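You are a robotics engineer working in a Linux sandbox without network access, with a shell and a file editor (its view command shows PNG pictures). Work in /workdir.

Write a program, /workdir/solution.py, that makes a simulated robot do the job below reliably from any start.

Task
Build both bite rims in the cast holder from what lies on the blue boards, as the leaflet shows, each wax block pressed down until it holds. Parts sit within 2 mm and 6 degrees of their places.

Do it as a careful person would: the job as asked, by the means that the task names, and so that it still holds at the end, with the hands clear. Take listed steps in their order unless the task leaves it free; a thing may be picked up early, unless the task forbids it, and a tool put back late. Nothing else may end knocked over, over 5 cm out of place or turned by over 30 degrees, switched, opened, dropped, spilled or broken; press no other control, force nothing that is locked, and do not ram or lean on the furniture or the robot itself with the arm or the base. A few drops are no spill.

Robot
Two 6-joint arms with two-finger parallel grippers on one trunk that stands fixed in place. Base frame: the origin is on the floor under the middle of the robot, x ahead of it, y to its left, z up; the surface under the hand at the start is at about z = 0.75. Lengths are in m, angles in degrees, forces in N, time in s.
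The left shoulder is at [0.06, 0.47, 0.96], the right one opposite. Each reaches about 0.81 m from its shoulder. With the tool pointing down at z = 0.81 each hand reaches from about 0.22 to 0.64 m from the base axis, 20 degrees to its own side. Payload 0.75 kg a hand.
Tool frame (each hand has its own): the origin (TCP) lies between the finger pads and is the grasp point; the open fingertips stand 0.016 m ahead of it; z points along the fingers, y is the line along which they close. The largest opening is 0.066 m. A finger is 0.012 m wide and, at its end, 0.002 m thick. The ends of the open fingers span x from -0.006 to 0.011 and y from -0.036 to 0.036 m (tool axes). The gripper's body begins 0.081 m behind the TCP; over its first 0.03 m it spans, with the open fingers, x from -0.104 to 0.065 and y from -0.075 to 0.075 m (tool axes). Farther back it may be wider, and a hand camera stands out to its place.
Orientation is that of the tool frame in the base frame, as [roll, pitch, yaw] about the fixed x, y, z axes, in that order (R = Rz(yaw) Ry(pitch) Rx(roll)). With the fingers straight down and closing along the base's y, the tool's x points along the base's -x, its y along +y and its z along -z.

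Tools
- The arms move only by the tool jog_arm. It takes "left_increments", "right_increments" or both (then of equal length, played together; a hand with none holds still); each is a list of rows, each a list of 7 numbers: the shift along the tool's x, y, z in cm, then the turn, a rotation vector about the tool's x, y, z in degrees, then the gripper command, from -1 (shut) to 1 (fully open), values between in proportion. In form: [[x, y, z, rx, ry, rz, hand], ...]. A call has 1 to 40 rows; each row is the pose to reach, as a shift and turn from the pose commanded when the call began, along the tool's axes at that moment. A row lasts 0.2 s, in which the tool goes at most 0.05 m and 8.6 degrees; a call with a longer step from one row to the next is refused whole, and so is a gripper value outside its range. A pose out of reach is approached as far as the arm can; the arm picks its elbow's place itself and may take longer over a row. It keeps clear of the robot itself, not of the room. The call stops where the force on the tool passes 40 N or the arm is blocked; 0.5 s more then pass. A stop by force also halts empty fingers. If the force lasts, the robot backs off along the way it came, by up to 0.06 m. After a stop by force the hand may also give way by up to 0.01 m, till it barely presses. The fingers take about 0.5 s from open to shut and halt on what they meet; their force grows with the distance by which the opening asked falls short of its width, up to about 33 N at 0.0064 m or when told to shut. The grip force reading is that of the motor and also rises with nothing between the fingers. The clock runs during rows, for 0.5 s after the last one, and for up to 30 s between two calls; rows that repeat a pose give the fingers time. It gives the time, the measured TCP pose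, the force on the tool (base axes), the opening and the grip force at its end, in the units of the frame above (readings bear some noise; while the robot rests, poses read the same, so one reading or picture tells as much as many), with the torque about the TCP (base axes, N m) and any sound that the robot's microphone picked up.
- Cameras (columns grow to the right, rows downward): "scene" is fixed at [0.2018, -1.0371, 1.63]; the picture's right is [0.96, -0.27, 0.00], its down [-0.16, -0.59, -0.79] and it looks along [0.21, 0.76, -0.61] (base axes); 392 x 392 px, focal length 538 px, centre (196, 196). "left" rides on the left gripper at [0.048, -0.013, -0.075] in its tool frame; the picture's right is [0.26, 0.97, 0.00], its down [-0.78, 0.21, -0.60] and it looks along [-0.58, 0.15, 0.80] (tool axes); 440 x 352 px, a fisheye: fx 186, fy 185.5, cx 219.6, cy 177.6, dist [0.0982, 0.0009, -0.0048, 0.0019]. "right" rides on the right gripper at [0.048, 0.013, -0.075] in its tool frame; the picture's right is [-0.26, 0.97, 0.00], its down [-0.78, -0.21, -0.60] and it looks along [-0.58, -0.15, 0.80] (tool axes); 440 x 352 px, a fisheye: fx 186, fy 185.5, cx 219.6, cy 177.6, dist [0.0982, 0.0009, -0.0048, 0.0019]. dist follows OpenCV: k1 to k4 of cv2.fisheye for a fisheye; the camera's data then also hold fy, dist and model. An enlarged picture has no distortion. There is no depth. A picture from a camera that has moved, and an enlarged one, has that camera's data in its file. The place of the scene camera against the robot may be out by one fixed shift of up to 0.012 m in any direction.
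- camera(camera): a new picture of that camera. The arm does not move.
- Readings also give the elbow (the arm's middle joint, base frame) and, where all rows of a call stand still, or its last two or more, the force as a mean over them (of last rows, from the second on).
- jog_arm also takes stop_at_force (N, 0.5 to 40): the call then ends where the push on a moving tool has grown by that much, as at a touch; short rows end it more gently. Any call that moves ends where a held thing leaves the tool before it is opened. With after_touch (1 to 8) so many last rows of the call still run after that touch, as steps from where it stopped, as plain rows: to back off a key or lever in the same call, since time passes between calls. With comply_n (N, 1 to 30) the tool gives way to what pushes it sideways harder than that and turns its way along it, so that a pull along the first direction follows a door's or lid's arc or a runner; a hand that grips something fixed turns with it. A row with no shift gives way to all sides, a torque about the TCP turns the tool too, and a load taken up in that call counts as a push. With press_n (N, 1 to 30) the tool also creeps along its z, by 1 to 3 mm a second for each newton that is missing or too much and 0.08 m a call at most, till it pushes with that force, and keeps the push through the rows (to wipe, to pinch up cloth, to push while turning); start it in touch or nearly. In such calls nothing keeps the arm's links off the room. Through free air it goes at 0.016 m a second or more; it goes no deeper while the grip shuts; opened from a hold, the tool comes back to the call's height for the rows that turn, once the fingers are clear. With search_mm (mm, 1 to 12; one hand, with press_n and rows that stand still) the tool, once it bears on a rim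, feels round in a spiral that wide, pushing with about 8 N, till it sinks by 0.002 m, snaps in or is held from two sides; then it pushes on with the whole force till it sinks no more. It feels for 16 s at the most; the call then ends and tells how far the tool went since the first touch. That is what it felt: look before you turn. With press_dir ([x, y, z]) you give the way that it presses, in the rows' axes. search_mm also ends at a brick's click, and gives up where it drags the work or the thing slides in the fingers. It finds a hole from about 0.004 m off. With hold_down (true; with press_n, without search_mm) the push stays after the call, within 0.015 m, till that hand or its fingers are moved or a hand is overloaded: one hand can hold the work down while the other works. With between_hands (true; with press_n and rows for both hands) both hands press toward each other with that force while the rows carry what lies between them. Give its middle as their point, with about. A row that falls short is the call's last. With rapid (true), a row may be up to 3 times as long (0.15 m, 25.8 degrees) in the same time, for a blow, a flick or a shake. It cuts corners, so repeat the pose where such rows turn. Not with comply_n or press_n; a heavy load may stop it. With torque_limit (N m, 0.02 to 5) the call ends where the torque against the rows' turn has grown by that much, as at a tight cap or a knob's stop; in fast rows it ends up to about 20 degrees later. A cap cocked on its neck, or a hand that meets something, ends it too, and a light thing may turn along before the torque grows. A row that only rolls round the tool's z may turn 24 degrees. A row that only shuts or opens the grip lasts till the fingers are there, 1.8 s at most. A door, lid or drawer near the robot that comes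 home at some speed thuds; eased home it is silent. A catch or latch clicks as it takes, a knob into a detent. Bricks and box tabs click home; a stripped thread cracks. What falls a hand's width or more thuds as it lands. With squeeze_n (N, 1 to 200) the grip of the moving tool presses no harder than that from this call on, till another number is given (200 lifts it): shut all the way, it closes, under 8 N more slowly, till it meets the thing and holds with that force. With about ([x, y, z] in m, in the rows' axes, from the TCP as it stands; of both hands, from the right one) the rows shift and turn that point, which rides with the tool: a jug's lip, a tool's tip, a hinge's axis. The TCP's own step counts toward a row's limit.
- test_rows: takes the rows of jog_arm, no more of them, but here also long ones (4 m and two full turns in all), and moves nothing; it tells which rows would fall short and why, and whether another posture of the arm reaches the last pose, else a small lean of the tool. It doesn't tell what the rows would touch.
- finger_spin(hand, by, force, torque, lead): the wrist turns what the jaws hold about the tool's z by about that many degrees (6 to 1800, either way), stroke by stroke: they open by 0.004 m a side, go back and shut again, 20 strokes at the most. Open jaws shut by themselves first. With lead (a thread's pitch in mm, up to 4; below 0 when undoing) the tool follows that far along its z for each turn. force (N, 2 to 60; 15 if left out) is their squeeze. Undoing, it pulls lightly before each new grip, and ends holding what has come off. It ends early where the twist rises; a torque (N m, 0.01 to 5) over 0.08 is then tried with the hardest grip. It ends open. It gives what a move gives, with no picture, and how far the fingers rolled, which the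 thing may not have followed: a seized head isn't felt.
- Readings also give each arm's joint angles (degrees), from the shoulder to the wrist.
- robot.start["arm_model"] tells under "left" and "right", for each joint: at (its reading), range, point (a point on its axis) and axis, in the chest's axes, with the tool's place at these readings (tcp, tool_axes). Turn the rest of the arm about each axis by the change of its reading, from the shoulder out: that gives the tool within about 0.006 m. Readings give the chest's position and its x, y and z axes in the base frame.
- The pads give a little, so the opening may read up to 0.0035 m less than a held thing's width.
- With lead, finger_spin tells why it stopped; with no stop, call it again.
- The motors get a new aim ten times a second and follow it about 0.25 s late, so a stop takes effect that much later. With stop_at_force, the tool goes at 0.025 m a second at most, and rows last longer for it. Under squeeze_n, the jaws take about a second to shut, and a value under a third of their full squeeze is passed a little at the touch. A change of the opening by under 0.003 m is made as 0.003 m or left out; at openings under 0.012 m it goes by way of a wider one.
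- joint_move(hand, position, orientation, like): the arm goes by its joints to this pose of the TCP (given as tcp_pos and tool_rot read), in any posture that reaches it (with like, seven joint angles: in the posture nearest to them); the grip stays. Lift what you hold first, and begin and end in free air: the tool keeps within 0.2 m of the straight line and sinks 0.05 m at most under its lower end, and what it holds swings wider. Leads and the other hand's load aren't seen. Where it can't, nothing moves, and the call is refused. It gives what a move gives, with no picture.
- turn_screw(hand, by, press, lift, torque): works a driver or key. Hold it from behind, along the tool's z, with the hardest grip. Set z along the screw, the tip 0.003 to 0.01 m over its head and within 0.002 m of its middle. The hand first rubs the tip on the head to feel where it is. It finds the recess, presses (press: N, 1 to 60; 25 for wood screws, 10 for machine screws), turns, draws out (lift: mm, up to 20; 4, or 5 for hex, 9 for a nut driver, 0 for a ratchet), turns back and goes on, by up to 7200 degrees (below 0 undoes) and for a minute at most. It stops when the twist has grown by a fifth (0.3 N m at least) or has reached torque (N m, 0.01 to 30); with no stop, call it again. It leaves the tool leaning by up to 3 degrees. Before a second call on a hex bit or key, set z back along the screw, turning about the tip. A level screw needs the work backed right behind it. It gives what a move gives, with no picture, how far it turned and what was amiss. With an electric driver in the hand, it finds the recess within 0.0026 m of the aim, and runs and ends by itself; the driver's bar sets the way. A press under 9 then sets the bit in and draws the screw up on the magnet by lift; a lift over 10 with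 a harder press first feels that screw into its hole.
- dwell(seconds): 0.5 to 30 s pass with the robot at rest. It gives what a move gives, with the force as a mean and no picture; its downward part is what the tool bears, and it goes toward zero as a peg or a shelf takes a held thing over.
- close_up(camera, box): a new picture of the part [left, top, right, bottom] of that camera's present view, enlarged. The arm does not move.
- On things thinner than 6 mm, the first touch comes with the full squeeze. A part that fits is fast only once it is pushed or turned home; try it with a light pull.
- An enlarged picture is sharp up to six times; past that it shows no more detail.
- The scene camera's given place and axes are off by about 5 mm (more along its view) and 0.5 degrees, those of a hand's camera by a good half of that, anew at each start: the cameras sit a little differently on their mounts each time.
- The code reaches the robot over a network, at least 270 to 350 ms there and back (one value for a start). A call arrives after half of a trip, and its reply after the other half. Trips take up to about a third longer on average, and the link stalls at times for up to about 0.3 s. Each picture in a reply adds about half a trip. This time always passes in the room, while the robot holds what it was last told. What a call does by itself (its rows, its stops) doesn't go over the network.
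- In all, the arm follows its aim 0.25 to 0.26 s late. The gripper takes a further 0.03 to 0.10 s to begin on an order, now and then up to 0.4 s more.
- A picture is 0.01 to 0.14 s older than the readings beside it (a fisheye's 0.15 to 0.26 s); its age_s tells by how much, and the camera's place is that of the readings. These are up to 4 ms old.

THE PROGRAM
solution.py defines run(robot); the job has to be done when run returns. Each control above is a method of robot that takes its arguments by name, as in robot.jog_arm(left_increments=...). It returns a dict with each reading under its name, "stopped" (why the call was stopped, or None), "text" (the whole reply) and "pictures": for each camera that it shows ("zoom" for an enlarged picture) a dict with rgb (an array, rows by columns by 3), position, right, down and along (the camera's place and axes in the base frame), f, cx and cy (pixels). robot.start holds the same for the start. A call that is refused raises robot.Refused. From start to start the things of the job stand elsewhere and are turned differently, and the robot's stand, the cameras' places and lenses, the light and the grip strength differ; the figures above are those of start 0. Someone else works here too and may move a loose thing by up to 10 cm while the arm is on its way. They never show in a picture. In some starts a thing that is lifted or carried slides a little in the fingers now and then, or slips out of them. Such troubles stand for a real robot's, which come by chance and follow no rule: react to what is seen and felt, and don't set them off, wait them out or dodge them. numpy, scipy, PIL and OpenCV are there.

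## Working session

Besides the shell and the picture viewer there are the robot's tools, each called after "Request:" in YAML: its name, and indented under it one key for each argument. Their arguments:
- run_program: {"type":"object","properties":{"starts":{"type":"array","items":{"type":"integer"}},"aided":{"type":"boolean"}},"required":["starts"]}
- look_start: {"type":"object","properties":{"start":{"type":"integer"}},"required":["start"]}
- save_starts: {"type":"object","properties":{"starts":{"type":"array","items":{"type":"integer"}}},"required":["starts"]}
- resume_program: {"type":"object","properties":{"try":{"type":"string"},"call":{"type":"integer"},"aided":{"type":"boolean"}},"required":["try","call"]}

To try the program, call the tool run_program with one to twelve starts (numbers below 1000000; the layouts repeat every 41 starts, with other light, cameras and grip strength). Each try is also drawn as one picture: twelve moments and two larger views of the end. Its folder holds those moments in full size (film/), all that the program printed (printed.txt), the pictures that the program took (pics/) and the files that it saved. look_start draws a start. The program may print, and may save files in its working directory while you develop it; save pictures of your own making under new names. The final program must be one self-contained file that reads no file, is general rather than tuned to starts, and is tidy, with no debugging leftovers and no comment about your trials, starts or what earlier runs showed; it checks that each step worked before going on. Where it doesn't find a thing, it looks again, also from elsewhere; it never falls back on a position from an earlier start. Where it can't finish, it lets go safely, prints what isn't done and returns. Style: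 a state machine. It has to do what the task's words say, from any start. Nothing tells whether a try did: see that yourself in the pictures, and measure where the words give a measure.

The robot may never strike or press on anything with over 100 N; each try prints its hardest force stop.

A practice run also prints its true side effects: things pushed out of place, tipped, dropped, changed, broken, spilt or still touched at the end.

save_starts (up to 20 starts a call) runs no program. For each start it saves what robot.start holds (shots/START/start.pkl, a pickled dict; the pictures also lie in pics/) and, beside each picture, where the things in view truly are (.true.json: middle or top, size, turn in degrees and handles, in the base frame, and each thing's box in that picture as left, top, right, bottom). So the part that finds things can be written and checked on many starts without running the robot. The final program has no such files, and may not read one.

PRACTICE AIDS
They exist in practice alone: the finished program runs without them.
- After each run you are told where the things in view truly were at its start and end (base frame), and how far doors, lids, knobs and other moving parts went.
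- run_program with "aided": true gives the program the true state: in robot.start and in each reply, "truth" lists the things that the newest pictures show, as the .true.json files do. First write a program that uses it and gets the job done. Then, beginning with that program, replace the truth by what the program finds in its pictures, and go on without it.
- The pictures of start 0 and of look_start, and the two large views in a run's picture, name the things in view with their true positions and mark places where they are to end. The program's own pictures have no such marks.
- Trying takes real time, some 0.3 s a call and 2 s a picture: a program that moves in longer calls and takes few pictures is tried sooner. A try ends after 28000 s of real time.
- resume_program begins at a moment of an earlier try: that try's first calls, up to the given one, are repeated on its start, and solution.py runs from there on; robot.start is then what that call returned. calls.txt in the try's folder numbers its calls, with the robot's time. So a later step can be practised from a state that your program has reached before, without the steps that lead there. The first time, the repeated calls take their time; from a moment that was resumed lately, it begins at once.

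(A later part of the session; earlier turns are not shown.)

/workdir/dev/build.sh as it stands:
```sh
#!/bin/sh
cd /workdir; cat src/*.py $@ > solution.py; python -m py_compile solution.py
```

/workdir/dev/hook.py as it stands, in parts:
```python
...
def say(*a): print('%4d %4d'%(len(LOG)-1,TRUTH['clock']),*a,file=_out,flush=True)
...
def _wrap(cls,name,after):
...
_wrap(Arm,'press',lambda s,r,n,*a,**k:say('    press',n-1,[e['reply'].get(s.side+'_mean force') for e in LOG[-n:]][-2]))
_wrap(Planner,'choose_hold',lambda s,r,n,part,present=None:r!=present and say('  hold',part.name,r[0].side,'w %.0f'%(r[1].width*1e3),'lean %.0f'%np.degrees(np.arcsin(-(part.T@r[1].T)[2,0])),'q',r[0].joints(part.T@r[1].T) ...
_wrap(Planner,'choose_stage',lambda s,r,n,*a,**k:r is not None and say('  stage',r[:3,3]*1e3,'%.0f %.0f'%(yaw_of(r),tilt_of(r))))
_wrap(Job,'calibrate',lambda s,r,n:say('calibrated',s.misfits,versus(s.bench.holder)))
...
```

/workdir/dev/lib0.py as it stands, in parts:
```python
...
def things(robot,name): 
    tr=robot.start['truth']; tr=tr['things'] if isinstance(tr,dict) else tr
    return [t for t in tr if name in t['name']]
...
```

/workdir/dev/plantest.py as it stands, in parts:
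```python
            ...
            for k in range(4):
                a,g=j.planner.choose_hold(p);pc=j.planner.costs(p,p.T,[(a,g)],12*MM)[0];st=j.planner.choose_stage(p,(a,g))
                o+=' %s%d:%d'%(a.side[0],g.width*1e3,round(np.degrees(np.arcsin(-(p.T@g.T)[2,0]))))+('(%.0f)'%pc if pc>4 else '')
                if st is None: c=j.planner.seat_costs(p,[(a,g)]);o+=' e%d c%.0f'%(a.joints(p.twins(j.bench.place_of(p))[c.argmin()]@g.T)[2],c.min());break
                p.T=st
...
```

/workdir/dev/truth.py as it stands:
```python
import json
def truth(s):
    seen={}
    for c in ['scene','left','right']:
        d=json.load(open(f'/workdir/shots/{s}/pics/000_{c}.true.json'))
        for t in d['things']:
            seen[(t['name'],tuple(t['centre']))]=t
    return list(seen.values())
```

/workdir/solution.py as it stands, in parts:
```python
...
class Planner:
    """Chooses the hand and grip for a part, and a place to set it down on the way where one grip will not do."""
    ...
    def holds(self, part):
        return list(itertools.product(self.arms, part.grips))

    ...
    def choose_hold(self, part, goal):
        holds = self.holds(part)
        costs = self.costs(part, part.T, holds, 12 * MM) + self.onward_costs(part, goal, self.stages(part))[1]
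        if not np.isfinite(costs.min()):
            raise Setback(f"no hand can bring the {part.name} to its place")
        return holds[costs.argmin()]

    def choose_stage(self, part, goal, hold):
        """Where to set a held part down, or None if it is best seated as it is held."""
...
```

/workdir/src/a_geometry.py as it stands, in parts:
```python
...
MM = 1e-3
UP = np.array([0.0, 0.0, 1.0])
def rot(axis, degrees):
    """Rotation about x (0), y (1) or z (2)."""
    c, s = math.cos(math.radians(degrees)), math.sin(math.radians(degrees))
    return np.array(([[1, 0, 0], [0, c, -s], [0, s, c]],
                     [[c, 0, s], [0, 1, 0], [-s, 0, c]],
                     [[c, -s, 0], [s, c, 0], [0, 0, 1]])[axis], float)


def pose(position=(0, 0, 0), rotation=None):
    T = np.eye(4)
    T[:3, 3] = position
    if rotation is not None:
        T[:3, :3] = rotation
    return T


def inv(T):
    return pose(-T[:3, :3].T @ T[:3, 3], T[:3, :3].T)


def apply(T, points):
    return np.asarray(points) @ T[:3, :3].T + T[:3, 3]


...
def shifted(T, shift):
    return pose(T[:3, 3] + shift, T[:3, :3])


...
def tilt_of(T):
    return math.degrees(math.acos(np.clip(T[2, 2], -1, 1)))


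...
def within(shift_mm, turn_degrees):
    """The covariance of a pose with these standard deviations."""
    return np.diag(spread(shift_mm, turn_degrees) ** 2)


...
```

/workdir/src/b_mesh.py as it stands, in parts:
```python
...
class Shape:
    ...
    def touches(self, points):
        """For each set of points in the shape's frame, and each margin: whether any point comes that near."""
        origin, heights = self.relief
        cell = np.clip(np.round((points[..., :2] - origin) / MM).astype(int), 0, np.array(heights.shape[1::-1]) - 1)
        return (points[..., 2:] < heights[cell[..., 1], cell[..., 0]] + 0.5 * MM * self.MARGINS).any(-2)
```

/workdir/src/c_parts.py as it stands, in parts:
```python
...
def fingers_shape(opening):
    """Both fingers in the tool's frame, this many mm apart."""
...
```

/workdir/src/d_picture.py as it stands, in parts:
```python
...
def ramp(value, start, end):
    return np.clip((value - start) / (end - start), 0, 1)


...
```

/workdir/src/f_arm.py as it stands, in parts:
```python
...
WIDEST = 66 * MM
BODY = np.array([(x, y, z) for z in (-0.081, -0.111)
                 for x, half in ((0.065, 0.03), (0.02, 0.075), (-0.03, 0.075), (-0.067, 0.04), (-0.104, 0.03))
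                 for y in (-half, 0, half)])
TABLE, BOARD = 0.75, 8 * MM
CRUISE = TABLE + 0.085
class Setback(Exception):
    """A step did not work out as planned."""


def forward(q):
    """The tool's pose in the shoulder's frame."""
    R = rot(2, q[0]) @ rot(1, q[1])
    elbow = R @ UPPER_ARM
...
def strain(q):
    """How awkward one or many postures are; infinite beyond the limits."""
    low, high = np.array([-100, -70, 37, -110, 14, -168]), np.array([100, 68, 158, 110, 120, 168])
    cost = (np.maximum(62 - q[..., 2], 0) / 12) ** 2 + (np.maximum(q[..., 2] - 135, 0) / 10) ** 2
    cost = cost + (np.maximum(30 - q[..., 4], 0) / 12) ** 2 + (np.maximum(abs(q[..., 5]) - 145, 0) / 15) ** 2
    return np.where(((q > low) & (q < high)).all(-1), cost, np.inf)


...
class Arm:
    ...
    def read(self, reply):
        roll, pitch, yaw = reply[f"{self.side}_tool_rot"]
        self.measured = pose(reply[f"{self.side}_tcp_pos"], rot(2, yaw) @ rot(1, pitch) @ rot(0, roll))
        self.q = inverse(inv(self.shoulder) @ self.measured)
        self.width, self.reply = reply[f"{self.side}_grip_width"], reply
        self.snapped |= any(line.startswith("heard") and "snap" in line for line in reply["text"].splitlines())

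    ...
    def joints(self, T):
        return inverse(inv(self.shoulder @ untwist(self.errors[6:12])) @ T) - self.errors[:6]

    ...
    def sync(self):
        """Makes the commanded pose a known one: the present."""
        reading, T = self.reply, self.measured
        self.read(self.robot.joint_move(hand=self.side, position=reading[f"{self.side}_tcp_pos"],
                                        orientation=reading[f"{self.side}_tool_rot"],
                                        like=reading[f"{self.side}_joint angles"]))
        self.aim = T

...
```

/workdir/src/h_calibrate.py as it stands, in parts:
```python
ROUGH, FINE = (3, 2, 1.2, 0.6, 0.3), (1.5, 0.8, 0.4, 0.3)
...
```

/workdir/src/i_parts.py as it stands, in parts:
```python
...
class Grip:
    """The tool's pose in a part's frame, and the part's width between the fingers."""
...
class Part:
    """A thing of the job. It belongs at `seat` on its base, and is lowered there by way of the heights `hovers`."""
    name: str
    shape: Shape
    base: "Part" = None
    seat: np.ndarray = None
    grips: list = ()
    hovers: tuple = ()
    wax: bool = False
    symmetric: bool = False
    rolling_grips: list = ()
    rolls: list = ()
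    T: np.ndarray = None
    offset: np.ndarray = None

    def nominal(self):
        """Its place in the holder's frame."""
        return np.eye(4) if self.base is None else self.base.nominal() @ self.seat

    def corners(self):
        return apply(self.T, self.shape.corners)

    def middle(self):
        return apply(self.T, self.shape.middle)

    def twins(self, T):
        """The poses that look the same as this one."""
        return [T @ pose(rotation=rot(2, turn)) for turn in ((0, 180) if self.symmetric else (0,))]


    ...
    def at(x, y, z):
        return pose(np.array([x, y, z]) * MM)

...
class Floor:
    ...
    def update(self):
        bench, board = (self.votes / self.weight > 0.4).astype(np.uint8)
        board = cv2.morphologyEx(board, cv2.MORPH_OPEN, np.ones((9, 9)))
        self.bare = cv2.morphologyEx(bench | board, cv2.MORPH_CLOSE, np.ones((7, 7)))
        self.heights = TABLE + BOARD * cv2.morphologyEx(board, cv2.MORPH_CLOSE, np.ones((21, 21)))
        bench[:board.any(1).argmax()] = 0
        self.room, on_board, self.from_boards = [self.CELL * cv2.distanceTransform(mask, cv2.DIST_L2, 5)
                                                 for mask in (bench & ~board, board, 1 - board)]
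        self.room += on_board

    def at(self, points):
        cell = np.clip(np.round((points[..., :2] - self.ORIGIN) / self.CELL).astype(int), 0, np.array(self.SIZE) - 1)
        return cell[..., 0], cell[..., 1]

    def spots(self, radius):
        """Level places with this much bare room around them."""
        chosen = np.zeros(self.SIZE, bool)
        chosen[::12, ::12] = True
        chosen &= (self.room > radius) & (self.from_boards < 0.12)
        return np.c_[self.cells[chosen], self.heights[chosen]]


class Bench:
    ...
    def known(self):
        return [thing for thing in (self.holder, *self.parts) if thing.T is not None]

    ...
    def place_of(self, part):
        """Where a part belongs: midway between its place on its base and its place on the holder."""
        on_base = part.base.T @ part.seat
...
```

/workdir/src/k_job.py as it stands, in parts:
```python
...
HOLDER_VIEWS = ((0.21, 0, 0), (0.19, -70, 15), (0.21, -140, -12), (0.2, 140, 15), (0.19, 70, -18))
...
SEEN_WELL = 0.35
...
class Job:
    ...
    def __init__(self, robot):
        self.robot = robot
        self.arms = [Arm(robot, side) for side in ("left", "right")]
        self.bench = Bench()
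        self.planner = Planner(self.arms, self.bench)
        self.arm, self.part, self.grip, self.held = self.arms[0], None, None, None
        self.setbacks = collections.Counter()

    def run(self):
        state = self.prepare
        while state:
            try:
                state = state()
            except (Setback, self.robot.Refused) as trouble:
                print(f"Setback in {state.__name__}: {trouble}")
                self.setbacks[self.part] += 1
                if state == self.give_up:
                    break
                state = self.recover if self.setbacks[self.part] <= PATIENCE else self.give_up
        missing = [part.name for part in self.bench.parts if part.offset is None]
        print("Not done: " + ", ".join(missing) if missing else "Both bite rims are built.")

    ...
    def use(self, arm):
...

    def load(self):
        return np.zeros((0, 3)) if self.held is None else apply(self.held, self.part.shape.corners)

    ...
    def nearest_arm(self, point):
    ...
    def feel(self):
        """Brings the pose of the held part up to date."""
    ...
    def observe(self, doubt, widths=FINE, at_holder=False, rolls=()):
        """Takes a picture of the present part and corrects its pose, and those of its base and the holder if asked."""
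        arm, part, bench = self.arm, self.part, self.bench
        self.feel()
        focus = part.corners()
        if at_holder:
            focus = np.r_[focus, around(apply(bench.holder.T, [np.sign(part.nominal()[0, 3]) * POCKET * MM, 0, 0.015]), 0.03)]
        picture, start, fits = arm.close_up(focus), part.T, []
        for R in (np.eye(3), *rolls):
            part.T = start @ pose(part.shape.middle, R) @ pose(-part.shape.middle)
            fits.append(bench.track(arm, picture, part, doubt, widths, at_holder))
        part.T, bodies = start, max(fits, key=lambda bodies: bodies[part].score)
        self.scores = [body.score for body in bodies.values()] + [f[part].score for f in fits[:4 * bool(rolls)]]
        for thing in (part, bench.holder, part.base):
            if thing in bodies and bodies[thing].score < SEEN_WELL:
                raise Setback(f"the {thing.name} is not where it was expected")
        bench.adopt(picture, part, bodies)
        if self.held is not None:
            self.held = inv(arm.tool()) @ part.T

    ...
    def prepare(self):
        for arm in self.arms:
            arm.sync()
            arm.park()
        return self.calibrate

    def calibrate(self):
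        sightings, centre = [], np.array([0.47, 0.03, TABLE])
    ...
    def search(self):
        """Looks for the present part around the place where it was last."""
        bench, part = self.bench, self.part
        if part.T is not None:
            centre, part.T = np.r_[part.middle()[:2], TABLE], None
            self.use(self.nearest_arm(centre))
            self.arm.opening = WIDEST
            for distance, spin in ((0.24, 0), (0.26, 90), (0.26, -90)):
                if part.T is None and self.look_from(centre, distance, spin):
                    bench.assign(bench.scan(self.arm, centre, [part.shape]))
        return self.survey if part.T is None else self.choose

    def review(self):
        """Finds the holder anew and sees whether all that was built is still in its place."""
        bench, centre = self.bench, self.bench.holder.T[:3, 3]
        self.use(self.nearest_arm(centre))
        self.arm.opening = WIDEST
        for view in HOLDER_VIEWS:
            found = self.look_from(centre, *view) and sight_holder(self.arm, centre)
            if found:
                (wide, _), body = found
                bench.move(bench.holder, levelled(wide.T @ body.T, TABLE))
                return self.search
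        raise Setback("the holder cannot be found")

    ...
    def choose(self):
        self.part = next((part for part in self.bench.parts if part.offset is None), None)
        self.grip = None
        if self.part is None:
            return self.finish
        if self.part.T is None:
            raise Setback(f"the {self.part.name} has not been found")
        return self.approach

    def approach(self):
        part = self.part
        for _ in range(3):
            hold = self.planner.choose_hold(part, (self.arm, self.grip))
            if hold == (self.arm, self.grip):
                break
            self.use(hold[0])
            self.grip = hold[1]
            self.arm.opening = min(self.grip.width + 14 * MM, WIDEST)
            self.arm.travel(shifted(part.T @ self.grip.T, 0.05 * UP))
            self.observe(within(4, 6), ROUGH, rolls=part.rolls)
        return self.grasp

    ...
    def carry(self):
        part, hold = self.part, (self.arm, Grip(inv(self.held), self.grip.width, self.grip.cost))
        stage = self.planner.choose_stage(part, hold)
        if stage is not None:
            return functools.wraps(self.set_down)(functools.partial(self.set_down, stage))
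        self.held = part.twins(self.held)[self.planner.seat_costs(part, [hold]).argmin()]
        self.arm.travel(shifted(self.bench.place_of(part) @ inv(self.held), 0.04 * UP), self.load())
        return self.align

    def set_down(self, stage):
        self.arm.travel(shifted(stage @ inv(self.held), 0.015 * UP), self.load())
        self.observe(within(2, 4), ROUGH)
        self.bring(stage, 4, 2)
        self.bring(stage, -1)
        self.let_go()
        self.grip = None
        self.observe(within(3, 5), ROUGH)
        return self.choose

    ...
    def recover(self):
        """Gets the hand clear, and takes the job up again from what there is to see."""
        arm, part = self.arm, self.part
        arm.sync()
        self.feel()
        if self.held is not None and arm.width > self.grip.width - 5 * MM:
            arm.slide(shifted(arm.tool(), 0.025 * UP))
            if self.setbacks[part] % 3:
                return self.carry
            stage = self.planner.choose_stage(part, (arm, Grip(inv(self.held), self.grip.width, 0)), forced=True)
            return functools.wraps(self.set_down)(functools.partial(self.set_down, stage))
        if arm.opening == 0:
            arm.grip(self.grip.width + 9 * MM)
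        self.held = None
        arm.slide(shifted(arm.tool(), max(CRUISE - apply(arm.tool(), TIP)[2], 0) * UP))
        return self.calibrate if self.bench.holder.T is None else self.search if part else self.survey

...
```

```bash
cd /workdir && cat > src/j_plan.py <<'E'


# ------------------------------------------------------------------ planning

@functools.lru_cache(maxsize=None)
def finger_points(opening):
    points = fingers_shape(opening).points
    return points[(points[:, 2] > 0) | (np.arange(len(points)) % 5 == 0)]


class Route:
    """The costs of all ways to bring a part to its place: with one hold, or setting it down to take another."""

    STAGING_COST, SEAT_WEIGHT = 7, 1.5

    def __init__(self, arms, bench, part):
        self.bench, self.part = bench, part
        self.others = [thing for thing in bench.known() if thing is not part]
        self.skyline = bench.floor.skyline(self.others)
        toppled = tilt_of(part.T) > 50
        self.holds = list(itertools.product(arms, part.grips + part.rolling_grips if toppled else part.grips))
        self.stages, crowding = self.find_stages([np.eye(3), *part.rolls] if toppled else [np.eye(3)])
        at_stage = np.array([self.posture_cost(hold, self.stages) for hold in self.holds]).T
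        self.from_hold = at_seat = self.seat_costs(self.holds).min(0)
        for _ in range(3):
            self.from_stage = (at_stage + self.from_hold).min(1) + crowding + self.STAGING_COST + 2 * part.stagings
            self.from_hold = np.minimum(at_seat, (at_stage + self.from_stage[:, None]).min(0, initial=np.inf))

    def find_stages(self, rolls):
        """Poses in which the part can be set down, and the cost of their nearness to other things."""
        shape, stances = self.part.shape, []
        for R, yaw in itertools.product(rolls, range(0, 360, 30)):
            corners = shape.corners @ (rot(2, yaw) @ R).T
            stances.append(pose(-np.r_[corners[:, :2].mean(0), corners[:, 2].min()], rot(2, yaw) @ R))
        radius = np.linalg.norm((shape.high - shape.low)[:2]) / 2
        spots = self.bench.floor.spots(radius + 6 * MM)
        edges = np.concatenate([apply(other.T, other.shape.points[::4]) for other in self.others])
        gaps = np.array([np.linalg.norm((edges - spot)[:, :2], axis=1).min() - radius for spot in spots])
        chosen = np.flatnonzero(gaps > 12 * MM)
        chosen = chosen[::math.ceil(len(chosen) * len(stances) / 3000) or 1]
        stages = np.array([shifted(stance, spot) for spot in spots[chosen] for stance in stances]).reshape(-1, 4, 4)
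        return stages, np.repeat(3 * ramp(gaps[chosen], 0.035, 0.012), len(stances))

    def posture_cost(self, hold, poses):
        """The cost of a hold at one or many poses of the part: for strain, lean, and room for the hand's body."""
        arm, grip = hold
        tools, floor = poses @ grip.T, self.bench.floor
        lean = np.degrees(np.arctan2(-tools[..., 2, 0], -tools[..., 2, 2]))
        body = np.swapaxes(tools[..., :3, :3] @ BODY.T + tools[..., :3, 3:], -1, -2)
        cells = floor.at(body)
        room = (body[..., 2] - self.skyline[cells]).min(-1)
        cost = (strain(arm.joints(tools)) + strain(arm.joints(tools + pose(0.04 * UP) - np.eye(4)))) / 2
        cost = cost + grip.cost + ((lean + 6) / 22) ** 2 + 20 * ramp(room, 0.016, 0) ** 2
        cost = cost + 8 * (floor.cluttered[cells] & (body[..., 2] < CRUISE)).any(-1)
        return np.where((arm.sign * tools[..., 1, 3] > -0.25) & (room > 0) & (abs(lean) < 65), cost, np.inf)

    def finger_cost(self, grip, T, play):
        """The cost of how near the fingers, opened by `play`, come to the bench and to other things."""
        floor = self.bench.floor
        points = apply(T @ grip.T, finger_points(round(min(grip.width + play, WIDEST) / MM)))
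        underside = apply(T, self.part.shape.corners)[:, 2].min()
        ground = min((TABLE, TABLE + BOARD), key=lambda level: abs(level - underside))
        above = (points[:, 2] - floor.heights[floor.at(points)]).min() + np.clip(ground - underside, -4 * MM, 4 * MM)
        return 30 * ramp(above, 1.5 * MM, -2.5 * MM) + sum(
            other.shape.touches(apply(inv(other.T), points)) @ [25, 2, 0.5]
            for other in self.others if np.linalg.norm((other.T - T)[:3, 3]) < 0.17)

    def costs(self, holds, T, play):
        """The whole cost of each hold with the part at T."""
        costs = np.array([self.posture_cost(hold, T) for hold in holds])
        for n in np.flatnonzero(np.isfinite(costs)):
            costs[n] += self.finger_cost(holds[n][1], T, play)
        return costs

    def seat_costs(self, holds):
        """The cost of seating the part with each hold, for each of the poses that its place allows."""
        goals = self.part.twins(self.bench.place_of(self.part))
        return self.SEAT_WEIGHT * np.array([self.costs(holds, T, 7 * MM) for T in goals])

    def best_hold(self, present):
        """The arm and grip with which to pick the part up; the present ones are kept if they are nearly as good."""
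        costs = self.costs(self.holds, self.part.T, 12 * MM) + self.from_hold
        costs -= [2 * (hold == present) for hold in self.holds]
        if not np.isfinite(costs.min()):
            raise Setback(f"no hand can bring the {self.part.name} to its place")
        return self.holds[costs.argmin()]

    def best_stage(self, hold, forced=False):
        """Where to set the held part down, or None if it is best seated as it is held."""
        costs = np.r_[np.inf if forced else self.seat_costs([hold]).min(),
                      self.posture_cost(hold, self.stages) + self.from_stage]
        if not np.isfinite(costs.min()):
            raise Setback(f"there is no place to bring the {self.part.name}")
        return [None, *self.stages][costs.argmin()]
E
python - <<'E'
p='/workdir/src/i_parts.py';s=open(p).read()
s=s.replace('''        self.bare = cv2.morphologyEx(bench | board, cv2.MORPH_CLOSE, np.ones((7, 7)))
''','''        self.cluttered = cv2.morphologyEx(bench | board, cv2.MORPH_CLOSE, np.ones((33, 33))) == 0
        self.cluttered[:board.any(1).argmax() + 60] = False
''')
s=s.replace('''    def spots(self, radius):''','''    def skyline(self, things):
        """The heights of the bench with these things on it."""
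        heights = self.heights.astype(np.float32)
        for corners in sorted((thing.corners() for thing in things), key=lambda corners: corners[:, 2].max()):
            outline = cv2.convexHull(np.c_[self.at(corners)[::-1]].astype(np.int32))
            cv2.fillConvexPoly(heights, outline, corners[:, 2].max())
        return cv2.dilate(heights, np.ones((13, 13)))

    def spots(self, radius):''')
s=s.replace('''    offset: np.ndarray = None

''','''    offset: np.ndarray = None
    stagings: int = 0

''',1)
open(p,'w').write(s)
p='/workdir/src/k_job.py';s=open(p).read()
s=s.replace("        self.planner = Planner(self.arms, self.bench)\n","")
s=s.replace("self.arm, self.part, self.grip, self.held = self.arms[0], None, None, None","self.arm, self.part, self.grip, self.held, self.stage = self.arms[0], None, None, None, None")
s=s.replace("hold = self.planner.choose_hold(part, (self.arm, self.grip))","hold = self.route().best_hold((self.arm, self.grip))")
s=s.replace('''        part, hold = self.part, (self.arm, Grip(inv(self.held), self.grip.width, self.grip.cost))
        stage = self.planner.choose_stage(part, hold)
        if stage is not None:
            return functools.wraps(self.set_down)(functools.partial(self.set_down, stage))
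        self.held = part.twins(self.held)[self.planner.seat_costs(part, [hold]).argmin()]
''','''        part, route = self.part, self.route()
        self.stage = route.best_stage(self.hold())
        if self.stage is not None:
            return self.set_down
        self.held = part.twins(self.held)[route.seat_costs([self.hold()]).argmin()]
''')
s=s.replace('''    def set_down(self, stage):
''','''    def set_down(self):
        stage = self.stage
        self.part.stagings += 1
''').replace("        self.grip = None\n        self.observe(within(3, 5), ROUGH)","        self.observe(within(3, 5), ROUGH)")
s=s.replace('''            stage = self.planner.choose_stage(part, (arm, Grip(inv(self.held), self.grip.width, 0)), forced=True)
            return functools.wraps(self.set_down)(functools.partial(self.set_down, stage))
''','''            self.stage = self.route().best_stage(self.hold(), forced=True)
            return self.set_down
''')
s=s.replace('''    def load(self):''','''    def route(self):
        return Route(self.arms, self.bench, self.part)

    def hold(self):
        return self.arm, Grip(inv(self.held), self.grip.width, self.grip.cost)

    def load(self):''')
s=s.replace("        return self.calibrate if self.bench.holder.T is None","        self.grip = None\n        return self.calibrate if self.bench.holder.T is None")
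open(p,'w').write(s)
p='/workdir/src/f_arm.py';s=open(p).read()
s=s.replace('''                 for y in (-half, 0, half)])''','''                 for y in np.linspace(-half, half, 5 if z > -0.1 else 2)])''')
open(p,'w').write(s)
p='/workdir/dev/hook.py';s=open(p).read()
s=s.replace("_wrap(Planner,'choose_hold',lambda s,r,n,part,present=None:r!=present and say('  hold',part.name,","_wrap(Route,'best_hold',lambda s,r,n,present:r!=present and say('  hold',s.part.name,").replace("(part.T@r[1].T)","(s.part.T@r[1].T)").replace("_wrap(Planner,'choose_stage'","_wrap(Route,'best_stage'")
open(p,'w').write(s)
p='/workdir/dev/plantest.py';s=open(p).read()
s=s.replace("a,g=j.planner.choose_hold(p);pc=j.planner.costs(p,p.T,[(a,g)],12*MM)[0];st=j.planner.choose_stage(p,(a,g))","R=Route(j.arms,j.bench,p);a,g=R.best_hold(None);pc=R.costs([(a,g)],p.T,12*MM)[0];st=R.best_stage((a,g))").replace("j.planner.seat_costs(p,[(a,g)])","R.seat_costs([(a,g)])").replace("p.T=st","p.T=st;p.stagings+=1")
open(p,'w').write(s)
E
cd dev; (python plantest.py 0 1 2 3 4 5 6 7 8 9 > /tmp/p1.txt &  python plantest.py 10 11 12 13 14 15 16 17 18 19 > /tmp/p2.txt; wait); cat /tmp/p1.txt /tmp/p2.txt; SIDE=-90 python plantest.py 2 10
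```

```text
0  | l58:-8 l58:-32 e48 c4 | l55:-32 e48 c4 | r10:-24(11) e75 c1 | l10:-8 r10:-16 e74 c0 | r10:-8 e73 c0 | r58:-8 e61 c0 | r55:-8 e60 c0 | r29:-24(10) e82 c4 | r10:-8 e64 c0 4s
1  | l58:-16 r58:-32 e57 c14 | l55:-16 r55:-24 e43 c6 | l10:-8 l10:-40 e48 c6 | l10:-8 r10:-24 e42 c6 | r10:-32 e63 c2 | r58:-24 e56 c5 | r55:-8 r55:-24 e56 c5 | r10:-24 e56 c4 | l10:-16 e42 c5 6s
2  | l58:-8 e97 c0 | l55:-8 e97 c0 | l10:-8 e87 c0 | l10:-8 e94 c0 | l10:-8 e91 c0 | l58:-8 e69 c0 | r55:-8 l55:-8 e69 c0 | r29:-6 l29:50(10) e111 c8 | r10:-32 e55 c3 8s
3  | l58:-8 l58:-40 e50 c5 | l55:-32 e40 c7 | r10:-24 e51 c3 | l10:-32 e47 c5 | r10:-32 e44 c6 | r58:-16 e57 c1 | r55:-16 e57 c1 | r10:-24 e58 c1 | r10:-16 e62 c0 4s
4  | l58:-24 r58:-16 e60 c0 | l55:-24 r55:-16 e60 c0 | l10:-8 r10:-8 e61 c0 | l10:-8 r10:-8 e56 c0 | r10:-24 e58 c2 | r58:-8 r57:-32 e54 c17 | r55:-8 r55:-40 e37 c22 | r29:-32 e57 c5 | r29:-32 e40 c22 6s
5  | l58:-8 l58:-40 e52 c5 | l55:-8 l55:-40 e52 c5 | l10:-8 l10:-32 e45 c7 | l10:-40(6) e47 c6 | r10:-24 l10:-32 e51 c3 | r58:-8 l58:-32(4) e68 c2 | r55:-8 l55:-32 e68 c2 | r10:-8 l10:-24 e55 c2 | r10:-8 l10:-16 e53 c1 7s
6  | l58:-8 r58:-32 e50 c16 | l55:-8 r55:-32 e50 c16 | l10:0 r10:-40(4) e53 c6 | l10:-8 r10:32 e44 c8 | l10:-8 r10:-32 e57 c2 | r58:-24 e58 c2 | r55:-24 e58 c2 | r10:-24 e55 c2 | r10:-24 e62 c2 7s
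7  | l58:-8 e94 c0 | l55:-8 e94 c0 | l10:-16 e108 c1 | l10:-8 e100 c0 | l10:-8(30) e88 c0 | l58:-8 e64 c0 | r55:-8 l55:-8 e64 c0 | r10:-8 l10:-8 e71 c0 | l10:-8 e55 c1 5s
8  | l58:-16 e61 c0 | l55:-16 e61 c0 | l10:-8 e66 c0 | l10:-8 e60 c0 | l10:-16 e50 c3 | r57:-32(12) r58:-24 e62 c1 | r55:16 e47 c4 | r10:-16 e40 c6 | r10:-16 e54 c1 4s
9  | l57:-32 e58 c16 | l15:-24 e49 c9 | l10:-32 e54 c3 | r10:-40 e43 c19 | l10:-8 r10:-40 e54 c4 | r58:-32 e53 c3 | r55:-32 e53 c3 | l10:-24 e46 c4 | r10:-32 e57 c3 4s
10  | l58:-24 e55 c1 | l55:-16 e47 c3 | r10:-24 e54 c2 | l10:-16 e54 c2 | l10:-32 e52 c4 | r57:24(12) e61 c6 | r55:-16 e58 c0 | r10:-24 e61 c1 | r29:-6 r29:-34 r10:-16 e63 c0 6s
11  | l58:-8 e57 c0 | l55:-8 e57 c0 | l10:-8 e65 c0 | l10:-8 e61 c0 | l10:32 e72 c5 | r58:-8 r58:-32 e40 c7 | l55:-32 e51 c3 | r10:-8 l10:-24 e50 c3 | r10:-32 e49 c4 4s
12  | l58:-16 e56 c1 | l55:-16 e56 c1 | l10:-8 e55 c1 | l10:-16 e60 c1 | l10:-24 e56 c2 | r58:24 e42 c8 | r55:-32 e54 c3 | r10:-32 e44 c6 | r10:-24 e52 c2 5s
13  | l58:-8 e94 c0 | l55:-8 e94 c0 | l10:-8 e101 c0 | l10:-8 e88 c0 | l10:-8 e97 c0 | r58:-8 l58:-8 e113 c0 | r55:-8 l55:-8 e113 c0 | l10:-16 e91 c0 | r10:-32 e50 c4 4s
14  | l58:-8 l57:-32 e54 c6 | l15:32(6) e54 c10 | l10:-32 e57 c3 | l10:-8 r10:48(6) e43 c25 | r10:-40 e44 c7 | r58:-8 r58:-40 e55 c4 | r55:0 r55:-40 e55 c4 | r10:-32 e40 c8 | r10:-8 l10:-16 e56 c1 5s
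15  | l58:-24 e54 c2 | l55:-8 l55:-24 e54 c2 | l10:-16 e48 c3 | l10:-24 e58 c2 | l10:-32 e55 c3 | r58:-40 e47 c6 | r55:8 r55:-40 e47 c6 | r10:8 l10:-40 e43 c7 | r10:-8 r10:-32 e47 c5 6s
16  | l58:-8 e61 c0 | l55:-8 e61 c0 | l10:-8 e71 c0 | l10:-8 e66 c0 | l10:-16 e57 c1 | r58:-16 e64 c0 | r55:-8 e52 c1 | r10:-16 e57 c1 | r10:-8 e56 c0 4s
17  | l58:-16 e51 c2 | l55:-24 e60 c1 | l10:-16 e61 c0 | l10:-24 e50 c3 | l10:-16 e56 c1 | r58:-8 e48 c2 | r55:-16 e60 c0 | r10:-32(12) e74 c2 | l10:-8 e73 c0 4s
18  | l58:16 e61 c2 | l55:16 e60 c2 | l10:-24 e68 c2 | l10:16 e58 c2 | l10:16 e56 c2 | r58:-8 e74 c0 | r55:-8 e74 c0 | r10:-8 e66 c0 | r10:-8 e80 c0 4s
19  | r58:32 e55 c6 | l55:-8 l15:-32(5) e56 c8 | l10:-8 l10:-32 e59 c3 | l10:8 r10:32 e52 c6 | r10:-32(5) e53 c7 | r58:-32 e48 c5 | r55:32(5) e45 c8 | r10:-32(11) e49 c6 | r10:-32 e42 c7 5s
2  | l58:-8 e97 c0 | l55:-8 e97 c0 | l10:-8 e87 c0 | l10:-8 e94 c0 | l10:-8 e91 c0 | l58:-8 e69 c0 | r55:-8 l55:-8 e69 c0 | r29:-34 l10:-8 e75 c0 | r10:-32 e55 c3 7s
10  | l58:-24 e55 c1 | l55:-16 e47 c3 | r10:-24 e54 c2 | l10:-16 e54 c2 | l10:-32 e52 c4 | r57:24(12) e61 c6 | r55:-16 e58 c0 | r10:-24 e61 c1 | r29:-34 r10:-16 e63 c0 5s
```

```bash
cd /workdir && python - <<'E'
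p='/workdir/src/j_plan.py';s=open(p).read()
s=s.replace('''        self.skyline = bench.floor.skyline(self.others)
''','''        self.skyline = bench.floor.skyline(self.others)
        self.cluttered = bench.floor.cluttered & (self.skyline < TABLE + MM)
''').replace("tools, floor = poses @ grip.T, self.bench.floor","tools = poses @ grip.T").replace("cells = floor.at(body)","cells = self.bench.floor.at(body)").replace("(floor.cluttered[cells]","(self.cluttered[cells]")
open(p,'w').write(s)
p='/workdir/src/f_arm.py';s=open(p).read()
s=s.replace('''    """A step did not work out as planned."""
''','''    """A step did not work out as planned."""


class Upset(Setback):
    """The holder, or something built on it, is no longer where it was."""
''')
open(p,'w').write(s)
p='/workdir/src/k_job.py';s=open(p).read()
s=s.replace('''max(fits, key=lambda bodies: bodies[part].score)''','''max(fits, key=lambda bodies: bodies[part].score + 0.05 * (bodies is fits[0]))''')
s=s.replace('''        for thing in (part, bench.holder, part.base):
            if thing in bodies and bodies[thing].score < SEEN_WELL:
                raise Setback(f"the {thing.name} is not where it was expected")
''','''        for thing, trouble in ((bench.holder, Upset), (part, Setback)):
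            if thing in bodies and bodies[thing].score < SEEN_WELL:
                raise trouble(f"the {thing.name} is not where it was expected")
''')
s=s.replace('''                self.setbacks[self.part] += 1
''','''                self.setbacks[self.part] += 1
                self.upset |= isinstance(trouble, Upset)
''').replace("self.setbacks = collections.Counter()","self.setbacks, self.upset = collections.Counter(), False")
s=s.replace('''        self.use(self.nearest_arm(centre))
        self.arm.opening = WIDEST
        for view in HOLDER_VIEWS:''','''        if self.held is None:
            self.use(self.nearest_arm(centre))
            self.arm.opening = WIDEST
        for view in HOLDER_VIEWS:''').replace('''                return self.search
        raise Setback("the holder cannot be found")''','''                self.upset = False
                return self.search if self.held is None else self.carry
        raise Setback("the holder cannot be found")''')
s=s.replace('''        arm.sync()
        self.feel()
        if self.held''','''        self.feel()
        if self.held''').replace('''            if self.setbacks[part] % 3:''','''            if self.upset:
                return self.review
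            if self.setbacks[part] % 3:''').replace('''        self.grip = None
        return self.calibrate if self.bench.holder.T is None else self.search if part else self.survey''','''        arm.sync()
        self.grip = None
        if self.bench.holder.T is None:
            return self.calibrate
        return self.review if self.upset else self.search if part else self.survey''')
open(p,'w').write(s)
E
dev/build.sh dev/hook.py; python -m pyflakes solution.py 2>/dev/null | head
```

```text
(no output)
```

Request:
run_program:
  starts: [0,1,2,3,4,5,7,8,10,11,14,16]
  aided: true

```text
start 0: the program did not end by itself; ended at 17131 s after 46293 calls; force stops 0; side effects: rims left is still touched; picture: runs/015_start0/film.png
truly, at the start (base frame, m): twin cast holder middle [0.395, -0.041, 0.758], turned 169.0 degrees; mint upper jaw cast middle [0.518, 0.297, 0.766], turned 4.0 degrees; upper baseplate middle [0.404, 0.167, 0.763], turned 33.0 degrees; yellow lower jaw cast middle [0.458, -0.357, 0.774], turned 17.0 degrees; lower baseplate middle [0.329, -0.312, 0.763], turned -84.0 degrees; curved wax block middle [0.545, -0.027, 0.756], turned -147.0 degrees; straight red wax block middle [0.513, 0.185, 0.764], turned -16.0 degrees; straight red wax block middle [0.516, -0.102, 0.756], turned -15.0 degrees; straight pink wax block middle [0.648, -0.227, 0.756], turned -6.0 degrees; straight pink wax block middle [0.382, -0.33, 0.764], turned 44.0 degrees; right bite rim board middle [0.412, -0.271, 0.754], turned -93.0 degrees; left bite rim board middle [0.421, 0.174, 0.754], turned -86.0 degrees; yellow note middle [0.742, -0.432, 1.027], turned -90.0 degrees; white plastic dish middle [0.755, -0.414, 1.067], turned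 -90.0 degrees; brass flame snuffer middle [0.577, 0.092, 0.756], turned -100.0 degrees; black phone middle [0.763, -0.28, 0.829], turned -46.0 degrees
truly, at the end (base frame, m): twin cast holder middle [0.395, -0.041, 0.758], turned 169.0 degrees; mint upper jaw cast middle [0.44, -0.051, 0.773], turned 169.0 degrees; upper baseplate middle [0.441, -0.049, 0.782], turned 169.0 degrees; yellow lower jaw cast middle [0.352, -0.032, 0.778], turned 169.0 degrees; lower baseplate middle [0.351, -0.036, 0.782], turned 169.0 degrees; curved wax block middle [0.443, -0.038, 0.793], turned 168.0 degrees; straight red wax block middle [0.418, -0.06, 0.793], turned -10.0 degrees; straight red wax block middle [0.457, -0.068, 0.793], turned -12.0 degrees; straight pink wax block middle [0.347, 0.135, 0.763], turned -58.0 degrees; straight pink wax block middle [0.381, -0.331, 0.764], turned 44.0 degrees; left bite rim board middle [0.42, 0.173, 0.754], turned -86.0 degrees; brass flame snuffer middle [0.577, 0.092, 0.756], turned -100.0 degrees; plaster mixing spatula middle [0.683, 0.141, 0.755], turned -28.0 degrees; green mixing bowl middle [0.642, 0.26, 0.788], turned -88.0 degrees; right bite rim board middle [0.411, -0.271, 0.754], turned -93.0 degrees; second bench drawer unit drawer middle [0.549, 0.25, 0.509], slid to 0.0 (shut 0.0, open 0.495)
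truly, parts that move: kitchen scale tare button slides from 0 (shut) to 2 (open) mm: -0 at the start, -0 to -0 on the way, -0 at the end; tooth case lid turns from 0 (shut) to 150 (open) degrees: -0 at the start, -0 to -0 on the way, -0 at the end; articulator upper arm turns from 0 (shut) to 115 (open) degrees: -0 at the start, -0 to -0 on the way, -0 at the end; top bench drawer unit drawer slides from 0 (shut) to 495 (open) mm: 0 at the start, 0 to 0 on the way, 0 at the end; second bench drawer unit drawer slides from 0 (shut) to 495 (open) mm: 0 at the start, 0 to 0 on the way, 0 at the end
; nothing moved
Setback in finish: row 1 steps farther than a row can; nothing moved
Setback in finish: row 1 steps farther than a row can; nothing moved
Setback in finish: row 1 steps farther than a row can; nothing moved
Setback in finish: row 1 steps farther than a row can; nothing moved
Setback in finish: row 1 steps farther than a row can; nothing moved
Setback in finish: row 1 steps farther than a row can; nothing moved
Setback in finish: row 1 steps farther than a row can; nothing moved
Setback in finish: row 1 steps farther than a row can; nothing moved
Setback in finish: row 1 steps farther than a row can; nothing moved
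Setback in finish: row 1 steps farther than a row can; nothing moved
Setback in finish: row 1 steps farther than a row can; nothing moved
Setback in finish: row 1 steps farther than a row can; nothing moved
Setback in finish: row 1 steps farther than a row can; nothing moved
Setback in finish: row 1 steps farther than a row can; nothing moved
Setback in finish: row 1 steps farther than a row can; nothing moved
Setback in finish: row 1 steps farther than a row can; nothing moved
Setback in finish: row 1 steps farther than a row can; nothing moved
Setback in finish: row 1 steps farther than a row can; nothing moved
Setback in finish: row 1 steps farther than a row can; nothing moved
Setback in finish: row 1 steps farther than a row can; nothing moved
Setback in finish: row 1 steps farther than a row can; nothing moved
Setback in finish: row 1 steps farther than a row can; nothing moved
Setback in finish: row 1 steps farther than a row can; nothing moved
Setback in finish: row 1 steps farther than a row can; nothing moved
Setback in finish: row 1 steps farther than a row can; nothing moved
Setback in finish: row 1 steps farther than a row can; nothing moved
Setback in finish: row 1 steps farther than a row can; nothing moved
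Setback in finish: row 1 steps farther than a row can; nothing moved
Setback in finish: row 1 steps farther than a row can; nothing moved
Setback in finish: row 1 steps farther than a row can; nothing moved
Setback in finish: row 1 steps farther than a row can; nothing moved
Setback in finish: row 1 steps farther than a row can; nothing moved
Setback in finish: row 1 steps farther than a row can; nothing moved
Setback in finish: row 1 steps farther than a row can; nothing moved
Setback in finish: row 1 steps farther than a row can; nothing moved
Setback in finish: row 1 steps farther than a row can; nothing moved

start 1: the program ran to its end; ended at 1087 s after 568 calls; force stops 0; side effects: none; picture: runs/015_start1/film.png
truly, at the start (base frame, m): twin cast holder middle [0.524, 0.006, 0.758], turned 148.0 degrees; mint upper jaw cast middle [0.362, 0.286, 0.769], turned 99.0 degrees; upper baseplate middle [0.362, 0.404, 0.755], turned 12.0 degrees; yellow lower jaw cast middle [0.369, -0.26, 0.774], turned 21.0 degrees; lower baseplate middle [0.487, -0.303, 0.763], turned -118.0 degrees; curved wax block middle [0.475, 0.155, 0.762], turned 41.0 degrees; straight red wax block middle [0.445, 0.402, 0.756], turned 80.0 degrees; straight red wax block middle [0.31, 0.006, 0.756], turned 178.0 degrees; straight pink wax block middle [0.495, -0.105, 0.756], turned -80.0 degrees; straight pink wax block middle [0.374, 0.126, 0.756], turned 68.0 degrees; right bite rim board middle [0.409, -0.238, 0.754], turned -91.0 degrees; left bite rim board middle [0.406, 0.257, 0.754], turned -88.0 degrees; brass flame snuffer middle [0.577, 0.192, 0.756], turned -100.0 degrees
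truly, at the end (base frame, m): twin cast holder middle [0.524, 0.006, 0.758], turned 148.0 degrees; mint upper jaw cast middle [0.561, -0.019, 0.773], turned 147.0 degrees; upper baseplate middle [0.562, -0.018, 0.782], turned 147.0 degrees; yellow lower jaw cast middle [0.369, -0.26, 0.774], turned 21.0 degrees; lower baseplate middle [0.487, -0.303, 0.763], turned -118.0 degrees; curved wax block middle [0.36, 0.211, 0.764], turned -180.0 degrees; straight red wax block middle [0.445, 0.402, 0.756], turned 80.0 degrees; straight red wax block middle [0.31, 0.006, 0.756], turned 178.0 degrees; straight pink wax block middle [0.495, -0.105, 0.756], turned -80.0 degrees; straight pink wax block middle [0.374, 0.126, 0.756], turned 68.0 degrees; right bite rim board middle [0.409, -0.238, 0.754], turned -91.0 degrees; left bite rim board middle [0.415, 0.25, 0.754], turned -86.0 degrees; mint cast with wax rim middle [0.633, -0.537, 0.766], turned -88.0 degrees; kitchen scale tare button middle [0.594, 0.475, 0.769], slid to -0.0 (shut 0.0, open 0.002); cream note middle [0.735, -0.528, 1.012], turned -90.0 degrees; green mixing bowl middle [0.63, 0.36, 0.788], turned -90.0 degrees
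truly, parts that move: kitchen scale tare button slides from 0 (shut) to 2 (open) mm: -0 at the start, -0 to -0 on the way, -0 at the end; tooth case lid turns from 0 (shut) to 150 (open) degrees: -0 at the start, -0 to -0 on the way, -0 at the end; top bench drawer unit drawer slides from 0 (shut) to 495 (open) mm: 0 at the start, 0 to 0 on the way, 0 at the end; articulator upper arm turns from 0 (shut) to 115 (open) degrees: -0 at the start, -0 to -0 on the way, -0 at the end; second bench drawer unit drawer slides from 0 (shut) to 495 (open) mm: 0 at the start, 0 to 0 on the way, 0 at the end
Setback in grasp: the fingers have not closed on the curved block
Setback in grasp: the fingers have not closed on the curved block
Setback in grasp: the fingers have not closed on the curved block
Setback in grasp: the fingers have not closed on the curved block
Setback in grasp: the fingers have not closed on the curved block
Setback in grasp: the fingers have not closed on the curved block
Setback in grasp: the fingers have not closed on the curved block
Setback in grasp: the fingers have not closed on the curved block
Setback in grasp: the fingers have not closed on the curved block
Not done: curved block, first red block, second red block, yellow cast, lower baseplate, first pink block, second pink block
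calls 569 cpu 75

start 2: the program ran to its end; ended at 988 s after 436 calls; force stops 2, the hardest at 54 N; side effects: rims upper is still touched; picture: runs/015_start2/film.png
truly, at the start (base frame, m): twin cast holder middle [0.406, 0.12, 0.758], turned -63.0 degrees; mint upper jaw cast middle [0.298, 0.507, 0.765], turned 153.0 degrees; upper baseplate middle [0.382, 0.377, 0.763], turned 89.0 degrees; yellow lower jaw cast middle [0.279, 0.186, 0.766], turned -89.0 degrees; lower baseplate middle [0.348, -0.083, 0.763], turned -31.0 degrees; curved wax block middle [0.282, 0.302, 0.764], turned -25.0 degrees; straight red wax block middle [0.419, 0.445, 0.764], turned -69.0 degrees; straight red wax block middle [0.482, 0.363, 0.756], turned -157.0 degrees; straight pink wax block middle [0.38, -0.234, 0.755], turned 93.0 degrees; straight pink wax block middle [0.474, -0.171, 0.764], turned 58.0 degrees; right bite rim board middle [0.434, -0.124, 0.754], turned -93.0 degrees; brass flame snuffer middle [0.527, 0.292, 0.756], turned -100.0 degrees; left bite rim board middle [0.348, 0.375, 0.754], turned -91.0 degrees; plaster mixing spatula middle [0.633, 0.341, 0.755], turned -28.0 degrees; green mixing bowl middle [0.58, 0.46, 0.788], turned -90.0 degrees; kitchen scale tare button middle [0.544, 0.575, 0.769], slid to -0.0 (shut 0.0, open 0.002)
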